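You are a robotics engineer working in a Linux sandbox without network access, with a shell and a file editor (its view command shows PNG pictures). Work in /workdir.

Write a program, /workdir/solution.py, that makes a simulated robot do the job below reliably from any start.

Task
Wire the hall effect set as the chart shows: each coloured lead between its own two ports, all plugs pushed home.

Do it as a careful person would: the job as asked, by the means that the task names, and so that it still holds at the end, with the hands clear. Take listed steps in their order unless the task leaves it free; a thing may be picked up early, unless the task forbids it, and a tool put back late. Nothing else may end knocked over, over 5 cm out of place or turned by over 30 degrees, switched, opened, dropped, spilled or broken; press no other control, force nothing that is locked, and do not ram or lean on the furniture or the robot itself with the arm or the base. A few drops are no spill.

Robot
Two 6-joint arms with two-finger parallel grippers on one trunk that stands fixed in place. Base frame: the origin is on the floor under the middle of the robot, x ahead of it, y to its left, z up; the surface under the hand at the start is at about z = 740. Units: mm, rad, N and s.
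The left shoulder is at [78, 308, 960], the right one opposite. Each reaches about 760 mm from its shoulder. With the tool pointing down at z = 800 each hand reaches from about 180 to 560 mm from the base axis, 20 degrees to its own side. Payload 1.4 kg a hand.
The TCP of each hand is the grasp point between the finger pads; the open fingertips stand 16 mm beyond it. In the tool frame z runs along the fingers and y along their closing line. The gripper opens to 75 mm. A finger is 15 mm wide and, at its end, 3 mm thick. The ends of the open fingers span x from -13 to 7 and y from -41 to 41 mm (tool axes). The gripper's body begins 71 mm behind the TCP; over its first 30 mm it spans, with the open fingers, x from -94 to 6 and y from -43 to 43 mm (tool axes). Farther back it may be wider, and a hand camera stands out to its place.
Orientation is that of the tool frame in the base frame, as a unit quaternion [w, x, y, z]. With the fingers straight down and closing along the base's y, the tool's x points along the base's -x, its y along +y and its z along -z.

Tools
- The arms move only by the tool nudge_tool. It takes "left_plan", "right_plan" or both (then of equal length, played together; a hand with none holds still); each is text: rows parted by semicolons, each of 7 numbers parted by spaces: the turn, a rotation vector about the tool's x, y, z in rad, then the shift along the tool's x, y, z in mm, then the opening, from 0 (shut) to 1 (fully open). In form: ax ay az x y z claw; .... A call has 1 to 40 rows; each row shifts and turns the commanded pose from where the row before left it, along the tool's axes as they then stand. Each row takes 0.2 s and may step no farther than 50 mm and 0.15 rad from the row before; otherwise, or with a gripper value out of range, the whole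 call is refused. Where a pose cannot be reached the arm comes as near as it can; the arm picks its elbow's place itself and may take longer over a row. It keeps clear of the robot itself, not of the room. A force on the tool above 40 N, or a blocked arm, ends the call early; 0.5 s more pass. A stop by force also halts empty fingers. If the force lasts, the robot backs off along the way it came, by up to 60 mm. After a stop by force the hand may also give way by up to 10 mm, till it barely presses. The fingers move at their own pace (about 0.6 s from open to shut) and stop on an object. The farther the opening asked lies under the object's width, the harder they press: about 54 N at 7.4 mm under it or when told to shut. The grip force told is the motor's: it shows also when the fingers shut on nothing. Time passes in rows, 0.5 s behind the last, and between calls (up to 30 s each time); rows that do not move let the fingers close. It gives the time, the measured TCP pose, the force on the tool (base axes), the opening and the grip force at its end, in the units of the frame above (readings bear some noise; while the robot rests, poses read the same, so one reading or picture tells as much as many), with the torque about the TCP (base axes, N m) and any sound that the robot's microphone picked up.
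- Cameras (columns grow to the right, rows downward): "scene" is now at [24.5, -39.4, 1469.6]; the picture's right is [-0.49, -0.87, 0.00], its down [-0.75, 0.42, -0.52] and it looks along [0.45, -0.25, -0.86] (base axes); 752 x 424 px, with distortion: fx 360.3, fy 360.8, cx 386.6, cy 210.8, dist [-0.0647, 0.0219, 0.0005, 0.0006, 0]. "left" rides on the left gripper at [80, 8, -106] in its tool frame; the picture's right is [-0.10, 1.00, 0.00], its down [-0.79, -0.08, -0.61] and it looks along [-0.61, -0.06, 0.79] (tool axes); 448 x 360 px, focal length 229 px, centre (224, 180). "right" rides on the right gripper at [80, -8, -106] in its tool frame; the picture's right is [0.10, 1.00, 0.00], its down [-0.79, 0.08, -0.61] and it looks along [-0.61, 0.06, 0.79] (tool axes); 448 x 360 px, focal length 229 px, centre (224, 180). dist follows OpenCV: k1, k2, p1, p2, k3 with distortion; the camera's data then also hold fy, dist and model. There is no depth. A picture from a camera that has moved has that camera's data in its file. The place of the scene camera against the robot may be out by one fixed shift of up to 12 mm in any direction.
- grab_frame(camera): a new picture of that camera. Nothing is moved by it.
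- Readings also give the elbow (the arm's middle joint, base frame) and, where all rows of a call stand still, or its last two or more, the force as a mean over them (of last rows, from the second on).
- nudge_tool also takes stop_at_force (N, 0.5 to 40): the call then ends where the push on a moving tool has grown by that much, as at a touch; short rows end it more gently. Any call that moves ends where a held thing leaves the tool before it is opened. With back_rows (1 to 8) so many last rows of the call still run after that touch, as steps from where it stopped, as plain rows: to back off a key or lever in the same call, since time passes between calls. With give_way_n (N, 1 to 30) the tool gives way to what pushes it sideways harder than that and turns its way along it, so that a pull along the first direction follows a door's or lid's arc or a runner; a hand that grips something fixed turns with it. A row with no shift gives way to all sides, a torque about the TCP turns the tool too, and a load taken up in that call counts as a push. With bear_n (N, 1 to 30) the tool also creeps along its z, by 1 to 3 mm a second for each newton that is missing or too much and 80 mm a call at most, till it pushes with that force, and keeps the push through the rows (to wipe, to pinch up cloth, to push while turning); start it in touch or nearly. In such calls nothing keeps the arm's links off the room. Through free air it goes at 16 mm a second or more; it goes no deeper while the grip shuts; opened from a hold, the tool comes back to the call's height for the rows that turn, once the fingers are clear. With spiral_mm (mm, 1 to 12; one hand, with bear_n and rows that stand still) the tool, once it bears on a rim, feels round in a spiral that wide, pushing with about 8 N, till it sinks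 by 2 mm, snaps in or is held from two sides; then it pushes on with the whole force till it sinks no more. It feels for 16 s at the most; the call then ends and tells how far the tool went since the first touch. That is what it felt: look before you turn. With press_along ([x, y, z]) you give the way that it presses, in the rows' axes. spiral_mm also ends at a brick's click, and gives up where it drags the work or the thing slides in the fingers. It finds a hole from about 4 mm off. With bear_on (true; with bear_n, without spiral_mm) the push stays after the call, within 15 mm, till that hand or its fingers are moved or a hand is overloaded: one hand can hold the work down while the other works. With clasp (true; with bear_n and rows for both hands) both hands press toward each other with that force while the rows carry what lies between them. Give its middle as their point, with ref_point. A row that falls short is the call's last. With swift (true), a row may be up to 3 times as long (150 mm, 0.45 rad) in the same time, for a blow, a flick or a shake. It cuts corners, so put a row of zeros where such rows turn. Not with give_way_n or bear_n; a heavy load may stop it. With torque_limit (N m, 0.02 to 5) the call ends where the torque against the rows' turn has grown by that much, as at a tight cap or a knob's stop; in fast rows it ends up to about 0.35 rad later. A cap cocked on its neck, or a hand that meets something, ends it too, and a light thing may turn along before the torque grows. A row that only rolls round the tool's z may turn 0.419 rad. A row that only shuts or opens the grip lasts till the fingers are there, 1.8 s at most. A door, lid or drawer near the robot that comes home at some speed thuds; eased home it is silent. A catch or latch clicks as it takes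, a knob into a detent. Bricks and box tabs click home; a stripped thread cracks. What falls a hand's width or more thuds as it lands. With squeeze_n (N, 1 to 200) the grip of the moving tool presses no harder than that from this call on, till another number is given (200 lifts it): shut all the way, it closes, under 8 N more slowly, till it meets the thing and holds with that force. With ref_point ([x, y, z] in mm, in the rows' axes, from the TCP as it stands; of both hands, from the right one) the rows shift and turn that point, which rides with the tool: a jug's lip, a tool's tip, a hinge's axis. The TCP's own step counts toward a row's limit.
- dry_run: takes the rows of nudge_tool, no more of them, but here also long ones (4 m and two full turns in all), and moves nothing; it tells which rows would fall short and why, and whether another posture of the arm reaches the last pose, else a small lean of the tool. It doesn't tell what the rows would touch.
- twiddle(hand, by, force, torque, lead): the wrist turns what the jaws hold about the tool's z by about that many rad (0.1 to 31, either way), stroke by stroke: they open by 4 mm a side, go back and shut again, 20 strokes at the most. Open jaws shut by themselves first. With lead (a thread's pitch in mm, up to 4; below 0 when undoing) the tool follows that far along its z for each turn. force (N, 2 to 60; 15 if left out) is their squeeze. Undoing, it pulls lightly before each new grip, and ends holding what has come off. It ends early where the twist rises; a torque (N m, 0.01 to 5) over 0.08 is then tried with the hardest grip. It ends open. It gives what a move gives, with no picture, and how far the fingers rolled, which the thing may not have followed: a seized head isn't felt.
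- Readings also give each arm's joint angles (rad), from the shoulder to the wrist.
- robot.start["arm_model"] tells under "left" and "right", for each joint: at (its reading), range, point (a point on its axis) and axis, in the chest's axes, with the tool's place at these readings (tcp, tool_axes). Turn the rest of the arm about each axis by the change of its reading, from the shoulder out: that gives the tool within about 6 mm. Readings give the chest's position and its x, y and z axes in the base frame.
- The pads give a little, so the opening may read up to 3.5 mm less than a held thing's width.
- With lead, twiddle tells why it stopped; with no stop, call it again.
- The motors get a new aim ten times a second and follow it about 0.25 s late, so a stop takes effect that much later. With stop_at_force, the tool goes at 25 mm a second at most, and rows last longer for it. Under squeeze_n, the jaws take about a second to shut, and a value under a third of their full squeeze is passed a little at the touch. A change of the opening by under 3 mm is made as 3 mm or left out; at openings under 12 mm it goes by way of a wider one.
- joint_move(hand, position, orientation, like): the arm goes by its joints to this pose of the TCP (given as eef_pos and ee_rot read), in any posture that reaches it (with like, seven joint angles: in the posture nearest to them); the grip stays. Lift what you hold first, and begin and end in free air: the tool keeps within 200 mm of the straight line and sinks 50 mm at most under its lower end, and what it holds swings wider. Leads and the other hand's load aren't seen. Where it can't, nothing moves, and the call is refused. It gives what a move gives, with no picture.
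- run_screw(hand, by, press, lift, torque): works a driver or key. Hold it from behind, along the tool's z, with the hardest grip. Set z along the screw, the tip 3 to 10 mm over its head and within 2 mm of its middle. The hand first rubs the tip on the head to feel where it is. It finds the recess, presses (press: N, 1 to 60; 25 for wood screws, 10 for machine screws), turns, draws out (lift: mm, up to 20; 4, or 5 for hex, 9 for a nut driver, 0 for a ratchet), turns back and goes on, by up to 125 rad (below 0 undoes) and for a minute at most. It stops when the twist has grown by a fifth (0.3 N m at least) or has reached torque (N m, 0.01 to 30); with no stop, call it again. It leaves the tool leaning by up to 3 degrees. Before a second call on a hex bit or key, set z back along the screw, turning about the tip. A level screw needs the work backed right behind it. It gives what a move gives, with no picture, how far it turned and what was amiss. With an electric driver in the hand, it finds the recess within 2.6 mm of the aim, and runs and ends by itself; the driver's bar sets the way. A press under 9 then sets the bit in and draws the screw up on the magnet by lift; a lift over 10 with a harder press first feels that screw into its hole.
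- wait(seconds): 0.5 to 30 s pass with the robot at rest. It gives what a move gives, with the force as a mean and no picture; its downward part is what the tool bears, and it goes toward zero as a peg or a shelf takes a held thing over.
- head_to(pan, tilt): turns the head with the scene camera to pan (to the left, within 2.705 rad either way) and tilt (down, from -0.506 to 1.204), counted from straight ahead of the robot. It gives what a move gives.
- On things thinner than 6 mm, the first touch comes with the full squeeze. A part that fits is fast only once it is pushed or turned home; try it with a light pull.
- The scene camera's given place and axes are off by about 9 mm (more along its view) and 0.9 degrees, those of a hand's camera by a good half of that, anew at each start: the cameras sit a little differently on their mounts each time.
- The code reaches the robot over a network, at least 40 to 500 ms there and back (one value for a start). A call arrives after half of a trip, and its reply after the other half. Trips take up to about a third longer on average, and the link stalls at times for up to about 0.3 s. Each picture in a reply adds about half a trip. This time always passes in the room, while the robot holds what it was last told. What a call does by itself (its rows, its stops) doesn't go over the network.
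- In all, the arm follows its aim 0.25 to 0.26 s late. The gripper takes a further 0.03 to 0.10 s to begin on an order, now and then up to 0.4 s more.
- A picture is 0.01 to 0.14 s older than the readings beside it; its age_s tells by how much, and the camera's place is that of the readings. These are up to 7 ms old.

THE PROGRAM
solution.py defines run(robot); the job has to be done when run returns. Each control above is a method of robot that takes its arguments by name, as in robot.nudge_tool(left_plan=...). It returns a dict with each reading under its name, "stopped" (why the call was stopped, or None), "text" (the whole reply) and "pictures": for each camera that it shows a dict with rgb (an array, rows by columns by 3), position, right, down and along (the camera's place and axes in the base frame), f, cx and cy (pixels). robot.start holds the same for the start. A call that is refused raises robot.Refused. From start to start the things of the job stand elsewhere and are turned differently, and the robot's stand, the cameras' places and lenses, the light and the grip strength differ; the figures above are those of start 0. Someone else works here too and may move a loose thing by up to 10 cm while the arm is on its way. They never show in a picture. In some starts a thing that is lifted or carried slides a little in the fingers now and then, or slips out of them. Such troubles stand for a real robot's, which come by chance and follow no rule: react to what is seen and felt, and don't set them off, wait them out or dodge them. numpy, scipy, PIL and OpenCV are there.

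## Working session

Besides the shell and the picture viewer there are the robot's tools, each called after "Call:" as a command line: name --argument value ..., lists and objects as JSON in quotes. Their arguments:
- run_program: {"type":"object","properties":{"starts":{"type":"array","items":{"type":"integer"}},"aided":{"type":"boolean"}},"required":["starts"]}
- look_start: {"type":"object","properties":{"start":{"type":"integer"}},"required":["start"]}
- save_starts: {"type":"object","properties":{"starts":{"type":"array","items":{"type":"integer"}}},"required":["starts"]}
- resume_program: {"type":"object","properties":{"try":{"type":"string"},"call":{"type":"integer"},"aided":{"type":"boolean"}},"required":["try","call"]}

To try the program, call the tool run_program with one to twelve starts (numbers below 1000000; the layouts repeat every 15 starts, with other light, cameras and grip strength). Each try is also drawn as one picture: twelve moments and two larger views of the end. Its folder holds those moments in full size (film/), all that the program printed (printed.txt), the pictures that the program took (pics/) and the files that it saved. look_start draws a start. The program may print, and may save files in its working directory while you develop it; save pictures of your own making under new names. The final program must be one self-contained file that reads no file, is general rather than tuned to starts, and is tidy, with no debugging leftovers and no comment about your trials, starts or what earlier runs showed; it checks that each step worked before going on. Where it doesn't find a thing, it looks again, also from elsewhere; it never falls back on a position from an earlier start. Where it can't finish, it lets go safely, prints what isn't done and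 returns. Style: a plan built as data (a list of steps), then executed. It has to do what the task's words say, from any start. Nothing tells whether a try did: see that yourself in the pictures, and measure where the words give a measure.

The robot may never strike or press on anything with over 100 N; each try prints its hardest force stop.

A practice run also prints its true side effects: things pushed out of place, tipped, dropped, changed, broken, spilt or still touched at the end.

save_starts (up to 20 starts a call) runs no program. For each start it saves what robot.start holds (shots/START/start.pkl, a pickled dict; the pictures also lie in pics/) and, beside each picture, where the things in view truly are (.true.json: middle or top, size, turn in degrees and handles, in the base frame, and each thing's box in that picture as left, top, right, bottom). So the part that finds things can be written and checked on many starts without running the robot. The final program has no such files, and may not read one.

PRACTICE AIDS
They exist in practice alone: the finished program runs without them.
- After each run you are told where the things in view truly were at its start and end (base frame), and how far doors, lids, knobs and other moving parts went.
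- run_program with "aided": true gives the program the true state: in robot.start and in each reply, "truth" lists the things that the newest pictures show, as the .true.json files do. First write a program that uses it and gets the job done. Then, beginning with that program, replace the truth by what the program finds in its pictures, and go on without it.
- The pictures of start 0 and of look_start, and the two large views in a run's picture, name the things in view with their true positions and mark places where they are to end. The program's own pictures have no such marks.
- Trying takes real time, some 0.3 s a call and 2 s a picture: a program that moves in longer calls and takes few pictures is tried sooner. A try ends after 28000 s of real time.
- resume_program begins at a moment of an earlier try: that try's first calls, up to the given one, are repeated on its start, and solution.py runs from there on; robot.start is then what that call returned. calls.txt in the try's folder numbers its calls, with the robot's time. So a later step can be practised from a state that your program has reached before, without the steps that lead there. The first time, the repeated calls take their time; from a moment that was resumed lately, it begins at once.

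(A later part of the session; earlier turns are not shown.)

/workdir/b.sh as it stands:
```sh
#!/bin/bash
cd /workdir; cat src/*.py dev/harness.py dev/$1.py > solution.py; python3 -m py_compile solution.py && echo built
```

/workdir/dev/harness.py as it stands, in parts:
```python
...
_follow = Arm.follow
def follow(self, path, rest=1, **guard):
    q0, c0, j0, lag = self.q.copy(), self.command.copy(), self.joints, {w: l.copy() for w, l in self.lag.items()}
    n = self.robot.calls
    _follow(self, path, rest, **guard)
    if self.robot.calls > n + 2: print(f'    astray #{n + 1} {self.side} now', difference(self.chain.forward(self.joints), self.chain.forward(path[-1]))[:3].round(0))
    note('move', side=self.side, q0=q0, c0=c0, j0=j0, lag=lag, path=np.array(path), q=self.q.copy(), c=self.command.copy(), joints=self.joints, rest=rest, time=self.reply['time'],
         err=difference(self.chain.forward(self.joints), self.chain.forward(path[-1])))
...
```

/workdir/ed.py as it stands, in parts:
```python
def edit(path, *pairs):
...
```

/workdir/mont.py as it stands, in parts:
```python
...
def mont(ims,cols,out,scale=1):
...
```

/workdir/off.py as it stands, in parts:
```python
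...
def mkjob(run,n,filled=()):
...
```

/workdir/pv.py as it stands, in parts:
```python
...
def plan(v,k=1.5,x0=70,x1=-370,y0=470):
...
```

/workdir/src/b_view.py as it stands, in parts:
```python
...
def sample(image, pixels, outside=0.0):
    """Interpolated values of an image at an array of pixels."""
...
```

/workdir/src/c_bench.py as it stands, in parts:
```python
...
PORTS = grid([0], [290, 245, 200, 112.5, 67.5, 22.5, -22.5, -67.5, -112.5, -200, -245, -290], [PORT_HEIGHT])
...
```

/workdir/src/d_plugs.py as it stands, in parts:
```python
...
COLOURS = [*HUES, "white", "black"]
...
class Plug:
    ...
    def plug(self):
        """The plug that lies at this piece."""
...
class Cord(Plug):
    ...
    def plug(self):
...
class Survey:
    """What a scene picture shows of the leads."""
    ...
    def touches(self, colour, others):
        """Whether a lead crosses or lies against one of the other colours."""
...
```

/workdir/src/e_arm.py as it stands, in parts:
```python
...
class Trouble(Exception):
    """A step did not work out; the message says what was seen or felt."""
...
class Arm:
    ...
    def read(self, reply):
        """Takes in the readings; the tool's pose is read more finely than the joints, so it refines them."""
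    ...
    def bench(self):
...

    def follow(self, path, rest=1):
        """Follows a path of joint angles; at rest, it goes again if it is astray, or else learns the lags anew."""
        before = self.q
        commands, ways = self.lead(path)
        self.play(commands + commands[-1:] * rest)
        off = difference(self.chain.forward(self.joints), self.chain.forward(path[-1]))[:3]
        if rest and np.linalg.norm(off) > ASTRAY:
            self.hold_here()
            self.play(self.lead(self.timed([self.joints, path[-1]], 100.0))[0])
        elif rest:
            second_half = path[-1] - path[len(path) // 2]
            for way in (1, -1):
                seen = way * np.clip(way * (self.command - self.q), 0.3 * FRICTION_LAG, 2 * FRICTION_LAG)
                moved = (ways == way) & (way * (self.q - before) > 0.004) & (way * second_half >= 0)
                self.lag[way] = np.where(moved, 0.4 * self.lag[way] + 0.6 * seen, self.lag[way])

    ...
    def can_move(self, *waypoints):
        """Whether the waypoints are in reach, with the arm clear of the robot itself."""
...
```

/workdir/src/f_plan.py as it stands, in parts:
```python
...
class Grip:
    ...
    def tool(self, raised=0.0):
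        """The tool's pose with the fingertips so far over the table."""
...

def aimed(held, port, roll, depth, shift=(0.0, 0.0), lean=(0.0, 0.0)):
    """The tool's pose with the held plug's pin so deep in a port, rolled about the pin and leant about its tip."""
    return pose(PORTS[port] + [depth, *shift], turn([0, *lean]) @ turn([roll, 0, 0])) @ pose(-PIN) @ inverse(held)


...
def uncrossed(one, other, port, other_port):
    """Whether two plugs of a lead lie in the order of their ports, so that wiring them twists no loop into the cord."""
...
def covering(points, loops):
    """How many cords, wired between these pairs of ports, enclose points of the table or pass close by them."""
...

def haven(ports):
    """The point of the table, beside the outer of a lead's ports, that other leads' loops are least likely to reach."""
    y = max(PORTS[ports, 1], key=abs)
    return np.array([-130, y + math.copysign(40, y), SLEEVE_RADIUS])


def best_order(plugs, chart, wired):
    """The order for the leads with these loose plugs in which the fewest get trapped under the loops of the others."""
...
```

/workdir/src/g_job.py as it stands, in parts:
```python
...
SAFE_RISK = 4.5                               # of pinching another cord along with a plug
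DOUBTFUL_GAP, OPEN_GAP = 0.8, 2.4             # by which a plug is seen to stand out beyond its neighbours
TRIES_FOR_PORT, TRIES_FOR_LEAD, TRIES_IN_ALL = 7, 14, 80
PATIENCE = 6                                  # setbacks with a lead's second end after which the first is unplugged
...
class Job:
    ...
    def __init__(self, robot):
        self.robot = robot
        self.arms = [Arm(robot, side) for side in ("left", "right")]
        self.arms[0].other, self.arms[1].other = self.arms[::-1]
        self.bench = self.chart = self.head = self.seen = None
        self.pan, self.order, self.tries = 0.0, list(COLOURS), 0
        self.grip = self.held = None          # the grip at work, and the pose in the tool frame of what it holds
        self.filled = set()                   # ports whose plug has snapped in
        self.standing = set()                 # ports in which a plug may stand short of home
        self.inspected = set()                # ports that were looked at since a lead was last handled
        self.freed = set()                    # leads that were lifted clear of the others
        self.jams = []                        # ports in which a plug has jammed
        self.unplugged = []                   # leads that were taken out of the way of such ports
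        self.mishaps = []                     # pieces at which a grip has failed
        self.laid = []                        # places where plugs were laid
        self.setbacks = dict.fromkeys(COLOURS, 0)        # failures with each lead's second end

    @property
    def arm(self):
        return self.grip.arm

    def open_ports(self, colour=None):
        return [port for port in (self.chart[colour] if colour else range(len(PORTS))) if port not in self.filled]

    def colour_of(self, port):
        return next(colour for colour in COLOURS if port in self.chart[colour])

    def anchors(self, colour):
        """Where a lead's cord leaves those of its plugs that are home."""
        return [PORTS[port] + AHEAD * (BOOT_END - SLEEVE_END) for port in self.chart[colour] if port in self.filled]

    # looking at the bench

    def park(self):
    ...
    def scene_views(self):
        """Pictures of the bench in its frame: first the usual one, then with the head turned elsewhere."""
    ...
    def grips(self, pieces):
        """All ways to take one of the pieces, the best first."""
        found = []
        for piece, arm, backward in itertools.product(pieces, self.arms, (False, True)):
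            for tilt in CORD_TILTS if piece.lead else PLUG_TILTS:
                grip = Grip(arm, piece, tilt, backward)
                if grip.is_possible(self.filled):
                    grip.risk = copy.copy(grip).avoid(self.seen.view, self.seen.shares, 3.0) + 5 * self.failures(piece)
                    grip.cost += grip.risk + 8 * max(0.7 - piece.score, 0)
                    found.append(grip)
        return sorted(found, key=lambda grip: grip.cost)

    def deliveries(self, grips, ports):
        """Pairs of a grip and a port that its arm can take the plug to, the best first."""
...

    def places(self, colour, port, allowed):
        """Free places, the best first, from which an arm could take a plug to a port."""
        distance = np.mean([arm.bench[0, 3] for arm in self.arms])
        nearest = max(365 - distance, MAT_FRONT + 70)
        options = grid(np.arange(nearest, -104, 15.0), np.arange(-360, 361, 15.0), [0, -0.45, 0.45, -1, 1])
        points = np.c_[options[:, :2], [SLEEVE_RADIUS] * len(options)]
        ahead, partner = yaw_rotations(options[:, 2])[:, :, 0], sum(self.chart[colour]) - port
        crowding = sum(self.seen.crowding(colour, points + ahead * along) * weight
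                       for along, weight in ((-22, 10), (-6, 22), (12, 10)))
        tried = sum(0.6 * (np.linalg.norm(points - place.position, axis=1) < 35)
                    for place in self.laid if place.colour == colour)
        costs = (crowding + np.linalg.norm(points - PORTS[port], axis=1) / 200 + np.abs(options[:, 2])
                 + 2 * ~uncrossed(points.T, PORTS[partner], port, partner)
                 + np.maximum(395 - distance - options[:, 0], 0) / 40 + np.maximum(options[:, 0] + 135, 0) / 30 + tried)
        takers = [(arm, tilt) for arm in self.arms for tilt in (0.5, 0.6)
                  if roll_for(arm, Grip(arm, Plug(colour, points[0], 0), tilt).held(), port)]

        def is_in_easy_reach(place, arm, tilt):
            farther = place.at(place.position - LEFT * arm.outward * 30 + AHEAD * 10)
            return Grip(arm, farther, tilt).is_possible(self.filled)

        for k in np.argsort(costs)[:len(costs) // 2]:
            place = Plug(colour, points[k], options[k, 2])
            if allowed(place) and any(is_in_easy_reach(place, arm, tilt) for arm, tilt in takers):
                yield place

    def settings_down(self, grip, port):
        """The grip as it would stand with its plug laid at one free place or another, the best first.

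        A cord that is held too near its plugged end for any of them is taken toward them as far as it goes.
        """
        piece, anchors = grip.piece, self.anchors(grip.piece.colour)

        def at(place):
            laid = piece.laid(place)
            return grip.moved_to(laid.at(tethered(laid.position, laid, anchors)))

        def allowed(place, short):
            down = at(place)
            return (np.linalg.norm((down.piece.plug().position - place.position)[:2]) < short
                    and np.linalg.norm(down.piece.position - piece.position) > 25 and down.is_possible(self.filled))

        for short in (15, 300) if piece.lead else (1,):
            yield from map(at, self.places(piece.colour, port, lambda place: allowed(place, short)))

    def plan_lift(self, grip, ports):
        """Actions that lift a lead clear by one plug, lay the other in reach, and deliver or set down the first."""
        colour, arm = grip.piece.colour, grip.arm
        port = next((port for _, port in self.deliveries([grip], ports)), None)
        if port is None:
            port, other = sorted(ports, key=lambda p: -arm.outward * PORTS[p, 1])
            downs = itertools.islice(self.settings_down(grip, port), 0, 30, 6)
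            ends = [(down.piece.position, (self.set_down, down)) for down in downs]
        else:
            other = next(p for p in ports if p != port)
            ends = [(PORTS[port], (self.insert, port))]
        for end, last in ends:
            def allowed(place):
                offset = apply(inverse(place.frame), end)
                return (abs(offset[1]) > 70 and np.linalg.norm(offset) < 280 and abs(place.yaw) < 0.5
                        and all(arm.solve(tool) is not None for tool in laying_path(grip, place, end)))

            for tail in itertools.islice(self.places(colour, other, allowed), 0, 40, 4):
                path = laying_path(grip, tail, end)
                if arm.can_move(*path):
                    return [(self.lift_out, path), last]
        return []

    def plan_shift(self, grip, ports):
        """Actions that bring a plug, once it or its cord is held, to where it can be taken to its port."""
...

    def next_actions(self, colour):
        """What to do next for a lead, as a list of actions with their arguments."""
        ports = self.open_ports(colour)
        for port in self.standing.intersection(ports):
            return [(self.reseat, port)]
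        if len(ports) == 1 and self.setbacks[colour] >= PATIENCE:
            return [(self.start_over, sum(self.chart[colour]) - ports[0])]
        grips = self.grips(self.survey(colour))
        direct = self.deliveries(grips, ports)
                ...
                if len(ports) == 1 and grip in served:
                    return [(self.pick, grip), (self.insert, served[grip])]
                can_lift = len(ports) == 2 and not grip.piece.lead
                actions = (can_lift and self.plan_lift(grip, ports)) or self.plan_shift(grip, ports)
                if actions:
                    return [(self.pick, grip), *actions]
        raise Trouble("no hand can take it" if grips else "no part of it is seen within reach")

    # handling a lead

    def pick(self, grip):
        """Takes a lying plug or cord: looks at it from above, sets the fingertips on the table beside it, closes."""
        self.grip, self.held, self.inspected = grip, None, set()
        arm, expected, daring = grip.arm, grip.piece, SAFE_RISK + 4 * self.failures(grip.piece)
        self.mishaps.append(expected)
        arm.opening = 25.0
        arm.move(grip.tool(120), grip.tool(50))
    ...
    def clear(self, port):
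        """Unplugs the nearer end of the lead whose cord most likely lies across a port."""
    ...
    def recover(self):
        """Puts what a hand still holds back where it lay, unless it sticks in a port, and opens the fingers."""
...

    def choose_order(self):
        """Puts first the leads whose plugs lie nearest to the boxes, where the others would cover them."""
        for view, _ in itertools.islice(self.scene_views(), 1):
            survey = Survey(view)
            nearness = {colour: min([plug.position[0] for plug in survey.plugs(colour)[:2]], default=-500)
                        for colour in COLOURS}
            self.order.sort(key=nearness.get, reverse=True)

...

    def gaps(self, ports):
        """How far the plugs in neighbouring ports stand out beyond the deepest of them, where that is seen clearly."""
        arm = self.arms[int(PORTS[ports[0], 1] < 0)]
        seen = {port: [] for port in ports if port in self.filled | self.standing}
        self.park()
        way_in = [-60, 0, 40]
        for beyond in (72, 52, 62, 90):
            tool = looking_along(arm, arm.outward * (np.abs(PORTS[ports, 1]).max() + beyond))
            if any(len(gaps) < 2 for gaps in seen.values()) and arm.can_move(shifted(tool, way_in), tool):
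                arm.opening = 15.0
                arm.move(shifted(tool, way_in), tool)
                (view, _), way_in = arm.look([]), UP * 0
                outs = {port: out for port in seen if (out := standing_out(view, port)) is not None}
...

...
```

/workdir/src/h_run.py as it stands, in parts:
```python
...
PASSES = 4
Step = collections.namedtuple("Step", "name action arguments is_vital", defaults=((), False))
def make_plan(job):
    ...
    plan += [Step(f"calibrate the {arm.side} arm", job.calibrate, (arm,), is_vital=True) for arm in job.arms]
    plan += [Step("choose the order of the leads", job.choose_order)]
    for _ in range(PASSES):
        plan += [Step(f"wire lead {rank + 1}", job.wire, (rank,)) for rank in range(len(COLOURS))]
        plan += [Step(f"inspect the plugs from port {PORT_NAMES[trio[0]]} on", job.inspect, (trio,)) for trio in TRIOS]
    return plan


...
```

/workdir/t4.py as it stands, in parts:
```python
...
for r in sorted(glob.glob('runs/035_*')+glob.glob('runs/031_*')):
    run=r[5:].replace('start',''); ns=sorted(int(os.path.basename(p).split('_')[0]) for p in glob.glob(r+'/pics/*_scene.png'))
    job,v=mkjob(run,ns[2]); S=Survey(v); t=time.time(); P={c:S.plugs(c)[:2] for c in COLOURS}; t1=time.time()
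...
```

```bash
cd /workdir && python3 t4.py; cat sm2.sh; cat hand.py; cat an23.py
```

```text
031_76 1  black(-148/-115,-145/-30) yello(-77/-268,-73/-184) blue(-112/402,-89/319) white(-97/111,-101/24)[1.  1.8] red(-123/268,-98/185)[0. 1.] green(-62/-340,-97/-416)
031_77 2  red(-127/154,-102/74) black(-68/-4,-60/-89) yello(-160/-223,-131/-143) blue(-192/294,-172/211)[0. 1.] white(-82/27,-81/113)[1.9 2. ] green(-121/-305,-165/-379)[0.3 0. ]
031_78 3  red(-96/57,-98/141) black(-82/-34,-101/-116) yello(-112/-261,-118/-178) green(-110/-226,-106/-310) white(-130/-69,-122/14)[1.  1.8] blue(-228/273,-197/195)[0.  1.8]
031_79 4  black(-93/-123,-104/-37) yello(-177/-242,-139/-166) blue(-130/303,-103/219)[0.  0.1] white(-92/38,-136/113)[1.4 1. ] red(-108/252,-119/166)[0. 1.] green(-92/-397,-88/-312)[0.  0.3]
031_80 5  white(-114/132,-123/48) red(-67/249,-60/164) black(-76/-42,-85/-127)[0. 1.] yello(-158/-85,-175/-168)[0. 1.] green(-110/-388,-128/-305)[0.  0.2] blue(-155/308,-163/393)
031_81 6  black(-82/-12,-84/-98) yello(-128/-269,-123/-183) blue(-87/403,-134/334) white(-81/67,-71/152)[1. 1.] red(-60/290,-95/212)[0.  0.5] green(-67/-341)
031_82 7  black(-133/-48,-134/-124) yello(-55/-245,-101/-173) blue(-175/279,-164/362) white(-116/21,-161/95)[1.7 1. ] red(-166/227,-174/146)[0.  0.8] green(-113/-345,-62/-413)
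031_83 8  white(-134/69,-87/136) red(-65/186,-49/266) black(-65/-86,-69/-3)[0.2 0. ] green(-121/-207,-132/-291)[1.  0.7] yello(-178/-169,-184/-82)[1. 0.] blue(-129/382,-102/301)[0.  0.6]
031_84 9  blue(-122/282,-143/198) red(-137/57,-119/145) green(-149/-204,-131/-286)[1. 0.] white(-80/101,-71/15)[1.7 0. ] black(-135/-33,-156/-115)[0.  1.5] yello(-200/-78,-181/-160)[0. 2.]
031_85 10  yello(-153/-243,-110/-173) blue(-61/314,-36/393) white(-134/29,-163/-48)[0.1 1. ] black(-62/99,-64/16)[0. 1.] red(-69/277,-67/194)[0. 1.] green(-82/-316,-69/-397)[0.1 0. ]
031_86 11  red(-94/75,-64/157) black(-134/-29) yello(-77/-124,-89/-210) green(-193/-229,-210/-313) white(-70/23,-56/-62)[2. 1.] blue(-196/279,-187/364)[0. 0.]
031_87 12  red(-136/251,-109/169) black(-68/-106,-73/-19) yello(-115/-172,-139/-256) blue(-123/287,-121/372) green(-194/-303,-204/-215)[0.  0.3] white(-164/21,-143/-64)[0.9 1.4]
035_100 10  yello(-159/-254,-115/-181) blue(-65/323,-41/406) white(-171/-54,-139/27)[1.  0.1] black(-68/14,-67/99)[1. 0.] red(-74/284,-71/198)[0. 1.] green(-86/-328,-71/-411)
035_101 11  red(-59/153,-86/75) black(-124/-25) yello(-70/-115,-81/-196) green(-179/-216,-195/-295) white(-63/25,-51/-56)[2. 1.] blue(-183/269,-176/352)[0.5 0. ]
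035_102 12  red(-140/252,-112/169) black(-70/-105,-74/-19) yello(-115/-172,-140/-255) blue(-126/289,-125/377) green(-194/-302,-205/-216)[0.  0.3] white(-144/-66,-166/19)[1.5 0.7]
035_103 13  black(-74/20,-117/-53) yello(-94/-173,-69/-253) blue(-217/345,-168/275) white(-71/103,-41/177)[1. 1.] red(-51/147,-91/230)[1. 0.] green(-108/-335)
035_104 14  red(-168/145,-145/64) black(-69/-192,-54/-109) yello(-134/-67,-142/-149) blue(-220/292,-179/219)[0.  0.7] white(-93/101,-97/17)[2. 2.] green(-198/-260,-196/-344)[0.4 0. ]
035_105 0  red(-98/160,-115/78) black(-53/-73,-52/11) yello(-199/-226,-153/-155) blue(-111/202,-113/286)[1.7 0. ] green(-66/-226,-78/-310)[1.2 0. ] white(-125/115,-134/31)[2.9 1. ]
035_106 1  black(-144/-113,-141/-29) yello(-76/-264,-71/-180) blue(-109/395,-88/313) white(-95/109,-98/25)[1.  1.8] red(-119/264,-96/182)[0. 1.] green(-95/-410,-61/-335)
035_107 2  red(-128/154,-105/74) black(-70/-5,-62/-90) yello(-132/-145,-162/-225) blue(-196/295,-175/211)[0. 1.] white(-84/113,-82/27)[2.  1.9] green(-166/-380,-122/-306)[0.  0.2]
035_108 3  red(-99/58,-102/143) black(-84/-34,-104/-118) yello(-114/-264,-121/-180) green(-113/-228,-108/-313) white(-124/14,-134/-70)[1.8 1. ] blue(-233/276,-200/198)[0.  1.7]
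035_109 4  black(-88/-118,-99/-36) yello(-168/-233,-132/-159) blue(-96/213,-123/294)[0.4 0. ] white(-86/38,-128/110)[1.5 1. ] red(-112/162,-101/244)[1. 0.] green(-83/-301,-87/-383)[0.8 0. ]
035_110 5  white(-122/48,-114/134) red(-66/250,-60/165) black(-75/-41,-85/-127)[0. 1.] yello(-157/-84,-176/-167)[0. 1.] green(-128/-307,-111/-391)[0.1 0. ] blue(-161/394,-155/309)
035_111 6  black(-80/-13,-81/-97) yello(-119/-181,-124/-264) blue(-85/398,-132/328) white(-81/64,-68/148)[1. 1.] red(-59/286,-93/208)[0.  0.7] green(-63/-333,-26/-408)
#!/bin/bash
# troubles only, short
for r in runs/$1_*; do echo "== ${r#runs/}: picks $(grep -c '] pick' $r/printed.txt) lifts $(grep -c '] lift_out' $r/printed.txt) draws $(grep -c '] draw_out' $r/printed.txt) tries $(grep -c '  try ' $r/printed.txt) in $(grep -c ' IN$' $r/printed.txt) close $(grep -c 'too close' $r/printed.txt) again $(grep -c press_again $r/printed.txt)"; grep -v -E '^\[.*(pick|lift_out|insert|set_down|draw_out|press_again)|^    try|^    held|^    home.*[0-9!b)] *$|^ *$|too close|^FILLED|^    gaps[^?]*$|stopped in row' $r/printed.txt | cut -c1-140 | tail -${2:-14}; done
import re,glob,sys
Y=(290, 245, 200, 112.5, 67.5, 22.5, -22.5, -67.5, -112.5, -200, -245, -290)
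for pre in sys.argv[1:]:
  for run in sorted(glob.glob('runs/'+pre+'_*')):
    seq={};col=None
    for line in open(run+'/printed.txt'):
        m=re.match(r'\[.*\] (\w+) (.*)',line)
        if not m: continue
        a,r=m.groups()
        if a=='pick':
            m=re.match(r'(\w+) (\w+) (\w+) at (-?\d+), (-?\d+), turned (-?\d+).*back (\w+)',r); col=m[2]
            seq.setdefault(col,[]).append(f"{m[1][0].upper()}{'c' if m[3]=='cord' else ''}{'b' if m[7]=='True' else ''}({m[5]},{m[6]}°)")
        elif a=='lift_out': seq[col].append('lift%.0f'%float(r.strip('[]').split()[1]))
        elif a=='insert' and len(seq[col])<14: seq[col].append('>%.0f'%Y[int(r)])
        elif a in('set_down','draw_out'): seq[col].append(a[:3]+re.search(r'at -?\d+, (-?\d+)',r)[1])
    print(run[5:])
    for c,s in seq.items(): print('   ',c[:5].ljust(6),' '.join(s)[:150])
# tugs against covering, in logged runs
from lib import *
import re
rows=[]
for pre in sys.argv[1:]:
  for run in sorted(glob.glob(f'runs/{pre}_*')):
    st,LOG=load(run); lines=open(run+'/printed.txt').read().splitlines()
    scenes=[l for l in LOG if l['kind']=='pic' and l['cam']=='scene']
    acts=[(i,re.match(r'\[(\d+) #(\d+)\] (\w+) (.*)',s)) for i,s in enumerate(lines)]; acts=[(i,m) for i,m in acts if m]
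    bench=None; homes={}
    for k,(i,m) in enumerate(acts):
        if m[3]!='pick': continue
        j=next((acts[n][0] for n in range(k+1,len(acts)) if acts[n][1][3]=='pick'),len(lines))
        block=lines[i:j]; colour=m[4].split()[1]; kind=m[4].split()[2]; call=int(m[2])
        ops=[mm[3] for ii,mm in acts if i<ii<j]
        if not ops: continue
        trouble=[s for s in block if s.startswith(colour+' lead:')]
        tug=any(w in s for s in trouble for w in('blocked','held back','force on','left the','grown','touch'))
        l=[s for s in scenes if s['call']<=call][-1]
        wired=[c for c in COLOURS if c!='green' and sum(1 for t in l['truth'] if t['name']==c+' plug' and abs(t['centre'][2]-776)<3)==2]
        if any(t['name']=='green lead' and t['centre'][2]>754 and t['centre'][1]>0 for t in l['truth']): wired.append('green')
        v=View(l['pic']); bench,_=find_bench(v,bench); S=Survey(v.moved(inverse(bench)@v.frame))
        n=[c for c in wired if c!=colour and S.touches(colour,[c])]
        own=sum(1 for t in l['truth'] if t['name']==colour+' plug' and abs(t['centre'][2]-776)<3)
        rows.append((run[5:],call,colour,kind,ops[0],len(n),own,tug,trouble[:1]))
pickle.dump(rows,open('an23_'+sys.argv[1]+'.pkl','wb'))
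```

View /workdir/v/a.png

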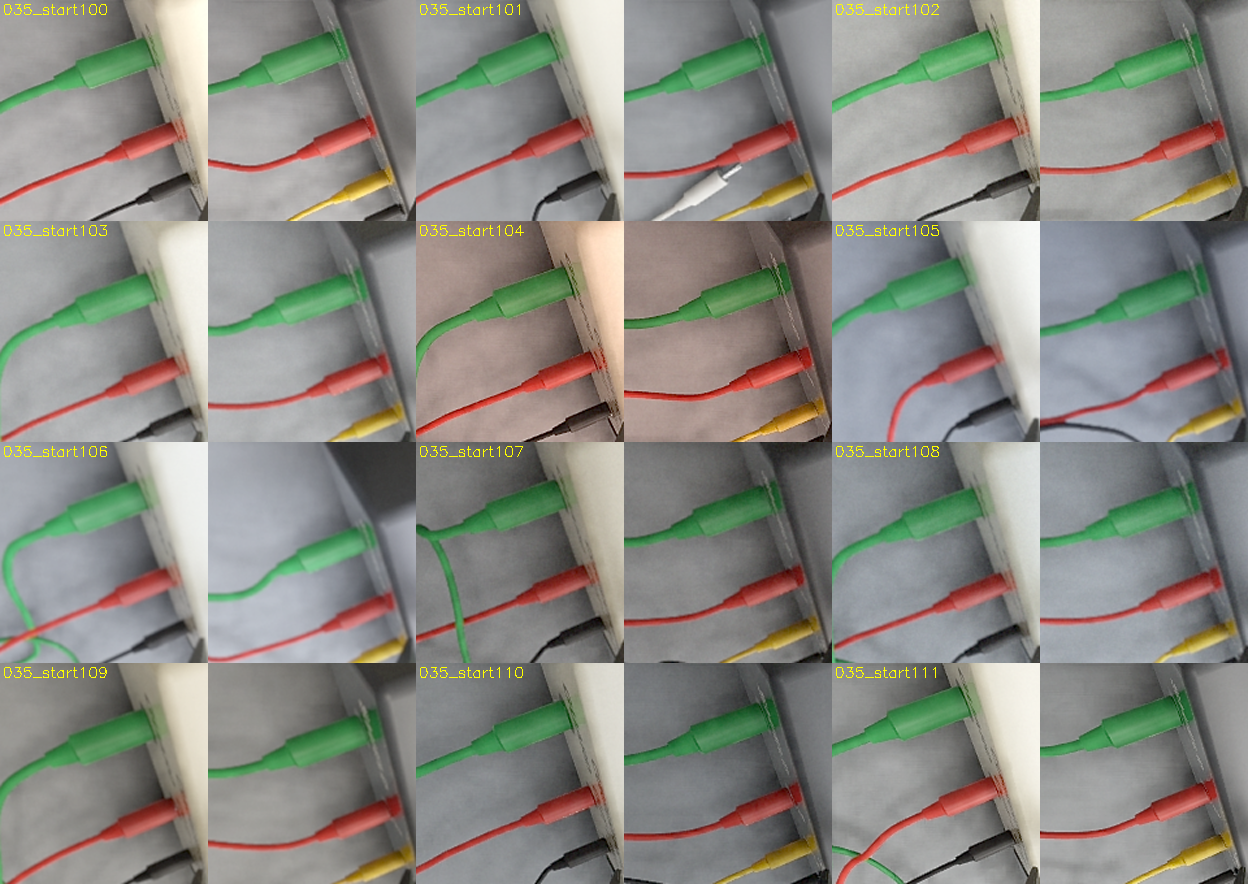

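```bash
cd /workdir && tail -40 runs/036_start105/solution.py; head -c 1500 runs/036_start105/printed.txt; wc -l runs/036_start105/calls.txt; ls -la runs/036_start105; sed -n 1,60p src/c_bench.py
```

```text
def run(robot):
    s = robot.start
    print(s["text"][:1500])
    print([t for t in s.get("truth", []) if "white" in t["name"]])
    robot.grab_frame(camera="scene"); robot.grab_frame(camera="right"); robot.grab_frame(camera="left")
time: 413.4
left_eef_pos: [231.7, 474.3, 977.8]
left_ee_rot: [-0.01, -0.318, 0.948, -0.015]
left_force: [-0.4, 0.4, 0.2]
left_moment: [-0.02, -0.02, 0.04]
left_grip_width: 23.4
left_gripper_force: 0.0
left_joint angles: [-0.782, 0.091, 0.0, 1.745, 1.339, 1.552, -0.134]
left_elbow: [91.1, 330.9, 1223.0]
right_eef_pos: [436.3, 6.6, 965.7]
right_ee_rot: [0.384, -0.357, 0.846, 0.095]
right_force: [-0.5, -0.6, 3.5]
right_moment: [-0.13, 0.11, -0.05]
right_grip_width: 0.0
right_gripper_force: 38.8
right_joint angles: [0.71, 0.284, 0.0, 1.73, 0.314, 1.62, -0.112]
right_elbow: [131.1, -239.0, 1212.9]
right joints allow a turn about the tool's z of: [2.094, -1.92]
chest position: [-0.2, -0.0, 959.9]
chest axes: [[1.0, -0.0002, 0.0002], [0.0002, 1.0, 0.0], [-0.0002, 0.0, 1.0]]
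head pan, tilt: [-0.178, 0.92]
heard: thud
stops so far: 17, the hardest at 40 N
stopped in row 21 (right hand): the arm was blocked; the commanded pose is now the measured one
[{'name': 'white lead', 'centre': [620.0, -32.0, 844.0], 'corners': [[679.0, -52.0, 819.0], [519.0, -5.0, 808.0], [519.0, -5.0, 808.0], [672.0, -82.0, 841.0]], 'top_z': 896.0}, {'name': 'white plug', 'centre': [502.0, -2.0, 788.0], 'size': [11.0, 11.0, 56.0], 'yaw': -142.0, 'tilt': 41, 'foot_top_z': [762.0, 814.0]}, {'name': 'white plug', 'centre': [578.0, 22.0, 901.0], 'size': [11.0, 11.0, 56.0], 'yaw': -141.0, 'tilt': 101, 'foot_top_z': [888.0, 914.0]}]
278 runs/036_start105/calls.txt
total 1540
drwxr-xr-x   4 agent agent    4096 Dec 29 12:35 .
drwxr-xr-x 148 agent agent    4096 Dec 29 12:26 ..
-rw-r--r--   1 agent agent    6095 Jan  1  1970 calls.txt
drwxr-xr-x   2 agent agent    4096 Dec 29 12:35 film
-rw-r--r--   1 agent agent 1544094 Jan  1  1970 film.png
drwxr-xr-x   2 agent agent    4096 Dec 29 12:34 pics
-rw-r--r--   1 agent agent    1415 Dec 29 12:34 printed.txt
-rw-r--r--   1 agent agent     235 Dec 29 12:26 solution.py


# ---------------------------------------------------------------- the set in pictures

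# The bench frame has its origin on the table under the middle of the three boxes' fronts; x points into the boxes.
TABLE_HEIGHT, BOX_HEIGHT, BOX_DEPTH, ROW_END, PORT_HEIGHT = 740.0, 70.0, 100.0, 325.0, 35.0
MAT_END, MAT_FRONT = 425.0, -335.0
PORT_NAMES = ["GUARD", "OUT+", "OUT-", "SHIELD", "1", "2", "3", "4", "PROBE", "HI", "LO", "FIELD"]
PORTS = grid([0], [290, 245, 200, 112.5, 67.5, 22.5, -22.5, -67.5, -112.5, -200, -245, -290], [PORT_HEIGHT])
ON_STAGE = np.abs(PORTS[:, 1]) < 150          # light rings on the dark stage; the others are dark on cream
AHEAD, LEFT, UP = np.eye(3)


def level_pose(x, y, z, yaw):
    return pose([x, y, z], turn([0, 0, yaw]))


def box_probes():
    """Points on and around the three boxes, and how light each should look."""
    stage, sides = np.arange(-140, 141, 20.0), np.r_[np.arange(170, 321, 15.0), np.arange(-320, -169, 15.0)]
    patches = [(grid([5, 50, 95], stage[np.abs(stage) > 45], [BOX_HEIGHT]), -0.8),
               (grid([0], stage, [6, 20]), -1.0),
               (grid([5, 13, 55], sides, [BOX_HEIGHT]), 1.2),
               (grid([25, 45, 75, 95], [-320, -170, 170, 320], [BOX_HEIGHT]), 1.2),
               (grid([0], sides, [8, 20, 64]), 0.2),
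               (grid([-7], stage, [0]), -0.1),
               (grid([106], sides, [BOX_HEIGHT]), 0.0),
               (grid([5, 25, 45, 75, 95], [-330, 330], [BOX_HEIGHT]), 0.0),
               (grid([25, 45, 75], [-160, -150, 150, 160], [BOX_HEIGHT]), -0.3)]
    lights = np.concatenate([[light] * len(points) for points, light in patches])
    return np.vstack([points for points, _ in patches]), lights


def find_bench(view, near=None):
    """The bench frame in the frame of a scene picture, and how well the boxes fit there (1 at best)."""
    probes, lights = box_probes()
    lights = unit(lights - lights.mean())
    steps = np.linspace(-1, 1, 5)
    tries = grid(np.arange(400, 701, 20.0), np.arange(-260, 261, 20.0), np.arange(-0.3, 0.31, 0.075))
    if near is not None:
        tries = np.r_[near[:2, 3], math.atan2(near[1, 0], near[0, 0])] + grid(steps * 20, steps * 20, steps * 0.03)
    for blur, span in ((5, 14.0), (3, 6.0), (1.7, 2.5), (1.3, 1.0), (1.3, 0.0)):
        origins = np.c_[tries[:, :2], [TABLE_HEIGHT] * len(tries)]
        points = probes @ yaw_rotations(tries[:, 2]).transpose(0, 2, 1) + origins[:, None]
        values = sample(cv2.GaussianBlur(view.grey, (0, 0), blur), view.project(points), view.grey.mean())
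        scores = values @ lights / (values.std(axis=1) * math.sqrt(len(lights)) + 30)
        x, y, yaw = tries[scores.argmax()]
        tries = grid(x + steps * span, y + steps * span, yaw + steps * span / 250)
    return level_pose(x, y, TABLE_HEIGHT, yaw), scores.max()


def socket_pattern(on_stage, scale):
    """How a socket looks at so many cells a millimetre, and the cells that count."""
    steps = np.arange(-int(10.5 * scale), int(10.5 * scale) + 1) / scale
    radius = np.hypot(*np.meshgrid(steps, steps))
    ring, hole = (1 / (1 + np.exp((radius - size) / 0.45)) for size in (7.0, 2.5))
    return ring - hole if on_stage else -ring, radius < 10


def socket_candidates(view):
```

```bash
cd /workdir && cat > /tmp/e1.py <<'EOF'
from ed import edit
p = 'src/g_job.py'
s = open(p).read()
a, b = s.index('    def next_actions(self, colour):'), s.index('    # handling a lead')
s = s[:a] + '''    def ways_for_first_end(self, grips, ports):
        """Grips for a loose lead with what would follow, the best first; a far or tangled lead is lifted clear."""
        colour, direct = self.colour_of(ports[0]), self.deliveries(grips, ports)
        safe = [(grip, port) for grip, port in direct if grip.risk < SAFE_RISK]
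        both = [(first, port) for first, port in safe
                if any(uncrossed(first.piece.position, second.piece.position, port, partner)
                       and uncrossed(PORTS[port], second.piece.position, port, partner) for second, partner in safe)]
        far = any(np.linalg.norm(PORTS[port] - grip.piece.position) > 260 for grip, port in both[:1])
        tangled = far or self.seen.touches(colour, filter(self.anchors, COLOURS))
        at_once = (both or safe) if colour in self.freed else ([] if tangled else both)
        yield from ((grip, [(self.insert, port)]) for grip, port in at_once[:6])
        ranked = sorted(grips, key=lambda grip: grip.cost - 1.5 * (grip in dict(direct)))[:16]
        lifters = [grip for grip in ranked if not grip.piece.lead and grip.cost < ranked[0].cost + 4]
        yield from ((grip, self.plan_lift(grip, ports)) for grip in distinct(lifters))
        yield from ((grip, [(self.insert, port)]) for grip, port in safe[:6])
        yield from ((grip, self.plan_shift(grip, ports)) for grip in ranked)

    def ways_for_second_end(self, grips, ports):
        """Grips for a lead with one plug home and what would follow, the best first."""
        served = dict(reversed(self.deliveries(grips, ports)))
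        safe = [grip for grip, _ in self.deliveries(grips, ports) if grip.risk < SAFE_RISK]
        for grip in safe[:6] + sorted(grips, key=lambda grip: grip.cost - 1.5 * (grip in served))[:16]:
            yield grip, [(self.insert, ports[0])] if grip in served else self.plan_shift(grip, ports)

    def ways_to_stow(self, grips, ports, loops):
        """Grips for a loose lead with the actions that lay it outside these loops, the best first."""
        safe = [grip for grip in grips if grip.risk < SAFE_RISK and not grip.piece.lead]
        for grip in distinct(sorted(safe, key=lambda grip: grip.cost + 3 * (grip.arm.outward * haven(ports)[1] < 0))):
            yield grip, self.plan_lift(grip, ports, loops)

    def next_actions(self, colour, loops=()):
        """What to do next for a lead, as a list of actions with their arguments; with loops, to stow it."""
        ports = self.open_ports(colour)
        for port in self.standing.intersection(ports):
            return [(self.reseat, port)]
        if len(ports) == 1 and self.setbacks[colour] >= PATIENCE:
            return [(self.start_over, sum(self.chart[colour]) - ports[0])]
        grips = self.grips(self.survey(colour))
        if len(ports) == 1:
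            ways = self.ways_for_second_end(grips, ports)
        else:
            ways = self.ways_to_stow(grips, ports, loops) if loops else self.ways_for_first_end(grips, ports)
        for grip, actions in ways:
            if actions and grip.arm.can_move(grip.tool(120), grip.tool()):
                return [(self.pick, grip), *actions]
        raise Trouble("no hand can take it" if grips else "no part of it is seen within reach")

''' + s[b:]
a, b = s.index('    def choose_order(self):'), s.index('    def gaps(self, ports):')
s = s[:a] + '''    def work_on(self, colour, loops=()):
        """Does the next thing for a lead; if that fails, says why and lets go safely."""
        self.tries += 1
        try:
            for action, argument in self.next_actions(colour, loops):
                action(argument)
        except Trouble as trouble:
            print(f"{colour} lead: {trouble}")
            self.setbacks[colour] += len(self.open_ports(colour)) == 1
            self.recover()

    def choose_lead(self, rank):
        """Orders the leads from this rank on, and stows one that would get trapped under the loops of those before."""
        while len(waiting := [colour for colour in self.order[rank:] if self.open_ports(colour)]) > 0:
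            survey = Survey(next(self.scene_views())[0])
            plugs = {colour: survey.plugs(colour)[:len(self.open_ports(colour))] for colour in waiting}
            order = best_order(plugs, self.chart, self.wired)
            self.order[rank:] = [*order, *(colour for colour in self.order[rank:] if colour not in order)]
            for number, colour in enumerate(order):
                loops = [self.chart[other] for other in order[:number]]
                if (len(self.open_ports(colour)) == 2 and self.stowed.count(colour) < TRIES_TO_STOW
                        and gets_trapped(plugs[colour], self.loops, loops)):
                    self.stowed.append(colour)
                    self.work_on(colour, loops)
                    self.freed.discard(colour)
                    break
            else:
                return

    def wire(self, rank):
        """Works on a lead until both its plugs are home."""
        for _ in range(TRIES_FOR_LEAD):
            if self.open_ports(self.order[rank]) and self.tries < TRIES_IN_ALL:
                self.work_on(self.order[rank])

''' + s[b:]
open(p, 'w').write(s)
edit(p, 'TRIES_FOR_PORT, TRIES_FOR_LEAD, TRIES_IN_ALL = 7, 14, 80', 'TRIES_FOR_PORT, TRIES_TO_STOW, TRIES_FOR_LEAD, TRIES_IN_ALL = 7, 2, 14, 80',
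'''        self.jams = []  ''', '''        self.stowed = []                      # leads that were laid aside until their turn
        self.jams = []  ''',
'''    def open_ports(self, colour=None):''', '''    @property
    def wired(self):
        return [colour for colour in COLOURS if not self.open_ports(colour)]

    @property
    def loops(self):
        return [self.chart[colour] for colour in self.wired]

    def open_ports(self, colour=None):''',
'''                    grip.cost += grip.risk + 8 * max(0.7 - piece.score, 0)
''', '''                    grip.cost += grip.risk + 8 * max(0.7 - piece.score, 0)
                    if piece.colour not in self.freed and not self.anchors(piece.colour):
                        grip.cost += 1.5 * min(covering(piece.position, self.loops), 2)
''',
'''    def places(self, colour, port, allowed):
        """Free places, the best first, from which an arm could take a plug to a port."""''',
'''    def places(self, colour, port, allowed, loops):
        """Free places outside these loops, the best first, from which an arm could take a plug to a port."""''',
'''+ 2 * ~uncrossed(points.T, PORTS[partner], port, partner)
''', '''+ 2 * ~uncrossed(points.T, PORTS[partner], port, partner) + 4 * covering(points, loops)
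''',
'def settings_down(self, grip, port):', 'def settings_down(self, grip, port, loops=()):',
'lambda place: allowed(place, short)))', 'lambda place: allowed(place, short), loops))',
'''    def plan_lift(self, grip, ports):
        """Actions that lift a lead clear by one plug, lay the other in reach, and deliver or set down the first."""
        colour, arm = grip.piece.colour, grip.arm
        port = next((port for _, port in self.deliveries([grip], ports)), None)
''', '''    def plan_lift(self, grip, ports, loops=()):
        """Actions that lift a lead clear by one plug, lay the other in reach, and deliver or set down the first.

        With loops, both plugs are laid outside them.
        """
        colour, arm = grip.piece.colour, grip.arm
        port = None if loops else next((port for _, port in self.deliveries([grip], ports)), None)
''',
'self.settings_down(grip, port), 0, 30, 6)', 'self.settings_down(grip, port, loops), 0, 30, 6)',
'self.places(colour, other, allowed), 0, 40, 4)', 'self.places(colour, other, allowed, loops), 0, 40, 4)')
edit('src/f_plan.py', '''def haven(ports):''', '''def gets_trapped(plugs, loops, coming):
    """Whether the coming loops would cover that of a lead's plugs which lies freest of the present ones."""
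    points = np.reshape([plug.position for plug in plugs], (-1, 3))
    now, then = (min(covering(points, cords), default=0) for cords in (loops, loops + coming))
    return then > now + 0.5


def haven(ports):''', '''def aimed(held''', '''def distinct(grips):
    """The first of these grips for each piece, arm and side."""
    firsts = {}
    for grip in grips:
        firsts.setdefault((grip.piece, grip.arm, grip.backward), grip)
    return firsts.values()


def aimed(held''')
edit('src/h_run.py', '''    plan += [Step("choose the order of the leads", job.choose_order)]
    for _ in range(PASSES):
        plan += [Step(f"wire lead {rank + 1}", job.wire, (rank,)) for rank in range(len(COLOURS))]
''', '''    for _ in range(PASSES):
        for rank in range(len(COLOURS)):
            plan += [Step(f"choose lead {rank + 1}", job.choose_lead, (rank,)),
                     Step(f"wire lead {rank + 1}", job.wire, (rank,))]
''')
edit('dev/harness.py', 'def follow(self, path, rest=1, **guard):', 'def follow(self, path, rest=1):', '_follow(self, path, rest, **guard)', '_follow(self, path, rest)')
EOF
python3 /tmp/e1.py 2>&1 || (cp /tmp/e1.py ./e1_tmp.py && python3 e1_tmp.py; rm e1_tmp.py); cat pv.py lib.py | head -70
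```

```text
# pv.py 035_101:53 ... [colour] : plan views of saved scene pictures with the plugs found
from lib import *
from PIL import Image
def picture(run,n,cam='scene'):
    r,s=run.split('_'); p=f'runs/{r}_start{s}/pics/{int(n):03d}_{cam}'
    d=json.load(open(p+'.json')); d['rgb']=np.array(Image.open(p+'.png').convert('RGB')); return d
def scene(run,n):
    v=View(picture(run,n)); B,s=find_bench(v); return v.moved(inverse(B)@v.frame),B
def plan(v,k=1.5,x0=70,x1=-370,y0=470):
    area=plane_grid(np.array([x0,y0,5.5]),-LEFT,-AHEAD,np.arange(0,2*y0,1/k),np.arange(0,x0-x1,1/k))
    to=lambda p:(int((y0-p[1])*k),int((x0-p[0])*k))
    return v.project(area),to
if __name__=='__main__':
    ims=[]; cols=[a for a in sys.argv[1:] if ':' not in a] or COLOURS
    for a in sys.argv[1:]:
        if ':' not in a: continue
        run,n=a.split(':'); v,B=scene(run,n); S=Survey(v); px,to=plan(v,1.0)
        im=bgr(sample(v.rgb,px)); sh=(np.nan_to_num(sample(S.shares[cols[0]],px),nan=.15).clip(0,1)*255).astype(np.uint8); sh=np.dstack([sh]*3).copy()
        for c in cols:
            P=S.plugs(c); print(a,c,[(p,round(p.score,2)) for p in P])
            for p in P: cv2.arrowedLine(sh,to(p.position),to(apply(p.frame,PIN)),(0,0,255),1)
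        ims+=[im,sh]
    mont(ims,2,'v/a.png')
import glob,pickle,json,sys,os
for _f in sorted(glob.glob('/workdir/src/*.py')): exec(compile(open(_f).read(),_f,'exec'))
from mont import mont
np.set_printoptions(suppress=True,linewidth=200,precision=2)
def bgr(a): return np.clip(a[:,:,::-1],0,255).astype(np.uint8).copy()
from logs import load
```

```bash
cd /workdir && grep -c "ways_for_first_end" src/g_job.py; cat > t5.py <<'EOF'
# offline: what is stowed, by whom and where
from off import *
ims=[]
for run in sys.argv[1:]:
    r='runs/'+run.replace('_','_start'); ns=sorted(int(os.path.basename(p).split('_')[0]) for p in glob.glob(r+'/pics/*_scene.png'))
    job,v=mkjob(run,ns[2]); px,to=plan(v,0.62); im=bgr(sample(v.rgb,px)); out=[]
    def work_on(colour,loops=()):
        t=time.time()
        try: acts=job.next_actions(colour,loops)
        except Trouble as e: out.append(f'{colour} {e}'); return
        g=acts[0][1]; path=acts[1][1]; down=acts[2][1]
        tail=path[0][:3,3]
        out.append(f"{colour} {g.arm.side} {g.piece.position[:2].round()} back {g.backward} risk {g.risk:.1f} tail~{tail[:2].round()} down {down.piece.position[:2].round()} {down.piece.yaw:.1f} cov {covering(down.piece.position,loops):.1f} {time.time()-t:.0f}s")
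        cv2.circle(im,to(g.piece.position),6,(0,0,255),1); cv2.circle(im,to(down.piece.position),4,(255,0,255),-1)
        cv2.polylines(im,[np.array([to(p[:3,3]) for p in path])],False,(255,0,255),1)
        job.stowed.append(colour)
    job.work_on=work_on; job.choose_lead(0)
    print(run,int(run[4:])%15,job.bench[:2,3].round(),[c[:2] for c in job.order],*out,sep=' | '); ims.append(im)
mont(ims,3,'v/a.png')
EOF
python3 t5.py 035_105 035_106 035_107 035_108 035_109 035_110 035_111 031_82 031_83 031_84 035_100 035_101 035_102 035_103 035_104
```

```text
2
035_105 | 0 | [ 572. -106.] | ['re', 'bl', 'ye', 'bl', 'gr', 'wh'] | white right [-125.  115.] back False risk 1.1 tail~[ -77. -276.] down [-147. -345.] 0.0 cov 0.0 1s
035_106 | 1 | [514. -70.] | ['bl', 'ye', 'bl', 'wh', 're', 'gr'] | white right [-98.  25.] back False risk 0.7 tail~[ -78. -224.] down [-134. -345.] 0.0 cov 0.0 1s
035_107 | 2 | [569.  -8.] | ['re', 'bl', 'ye', 'bl', 'wh', 'gr'] | white right [-82.  27.] back False risk 0.7 tail~[-133. -251.] down [-174. -330.] 0.0 cov 0.0 1s
035_108 | 3 | [537.  -8.] | ['re', 'bl', 'ye', 'gr', 'wh', 'bl'] | white right [-134.  -70.] back False risk 0.7 tail~[-102. -202.] down [-142. -360.] 0.0 cov 0.0 1s
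035_109 | 4 | [510. -60.] | ['bl', 'ye', 'bl', 'wh', 're', 'gr'] | white right [-86.  38.] back False risk 0.7 tail~[ -74. -273.] down [-130. -345.] 0.0 cov 0.0 1s
035_110 | 5 | [ 548. -126.] | ['wh', 're', 'bl', 'ye', 'gr', 'bl']
035_111 | 6 | [ 492. -106.] | ['bl', 'ye', 'bl', 'wh', 're', 'gr'] | white right [-81.  64.] back False risk 0.7 tail~[-74. -32.] down [-128. -315.] 0.0 cov 0.0 1s
031_82 | 7 | [ 548. -101.] | ['bl', 'ye', 'bl', 'wh', 're', 'gr'] | white right [-116.   21.] back False risk 0.7 tail~[-132.   17.] down [-153. -255.] 0.0 cov 0.1 1s
031_83 | 8 | [564. -76.] | ['wh', 're', 'bl', 'gr', 'ye', 'bl'] | green right [-132. -291.] back False risk 0.7 tail~[-150.   49.] down [-140.  -45.] 0.0 cov 0.0 2s
031_84 | 9 | [538. -90.] | ['bl', 're', 'gr', 'wh', 'bl', 'ye']
035_100 | 10 | [ 500. -110.] | ['ye', 'bl', 'wh', 'bl', 're', 'gr']
035_101 | 11 | [531. -98.] | ['re', 'bl', 'ye', 'gr', 'wh', 'bl'] | white right [-51. -56.] back False risk 0.7 tail~[ -82. -356.] down [-136. -270.] 0.0 cov 0.0 1s
035_102 | 12 | [566. -29.] | ['re', 'bl', 'ye', 'bl', 'gr', 'wh'] | white right [-144.  -66.] back False risk 0.7 tail~[-146. -269.] down [-142. -345.] 0.0 cov 0.0 1s
035_103 | 13 | [ 556. -101.] | ['bl', 'ye', 'bl', 'wh', 're', 'gr'] | white right [-71. 103.] back False risk 0.7 tail~[-107. -373.] down [-146. -270.] 0.0 cov 0.0 2s
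035_104 | 14 | [ 566. -128.] | ['re', 'bl', 'ye', 'bl', 'wh', 'gr'] | white right [-97.  17.] back False risk 0.7 tail~[-148.  -17.] down [-141. -300.] 0.0 cov 0.0 2s
```

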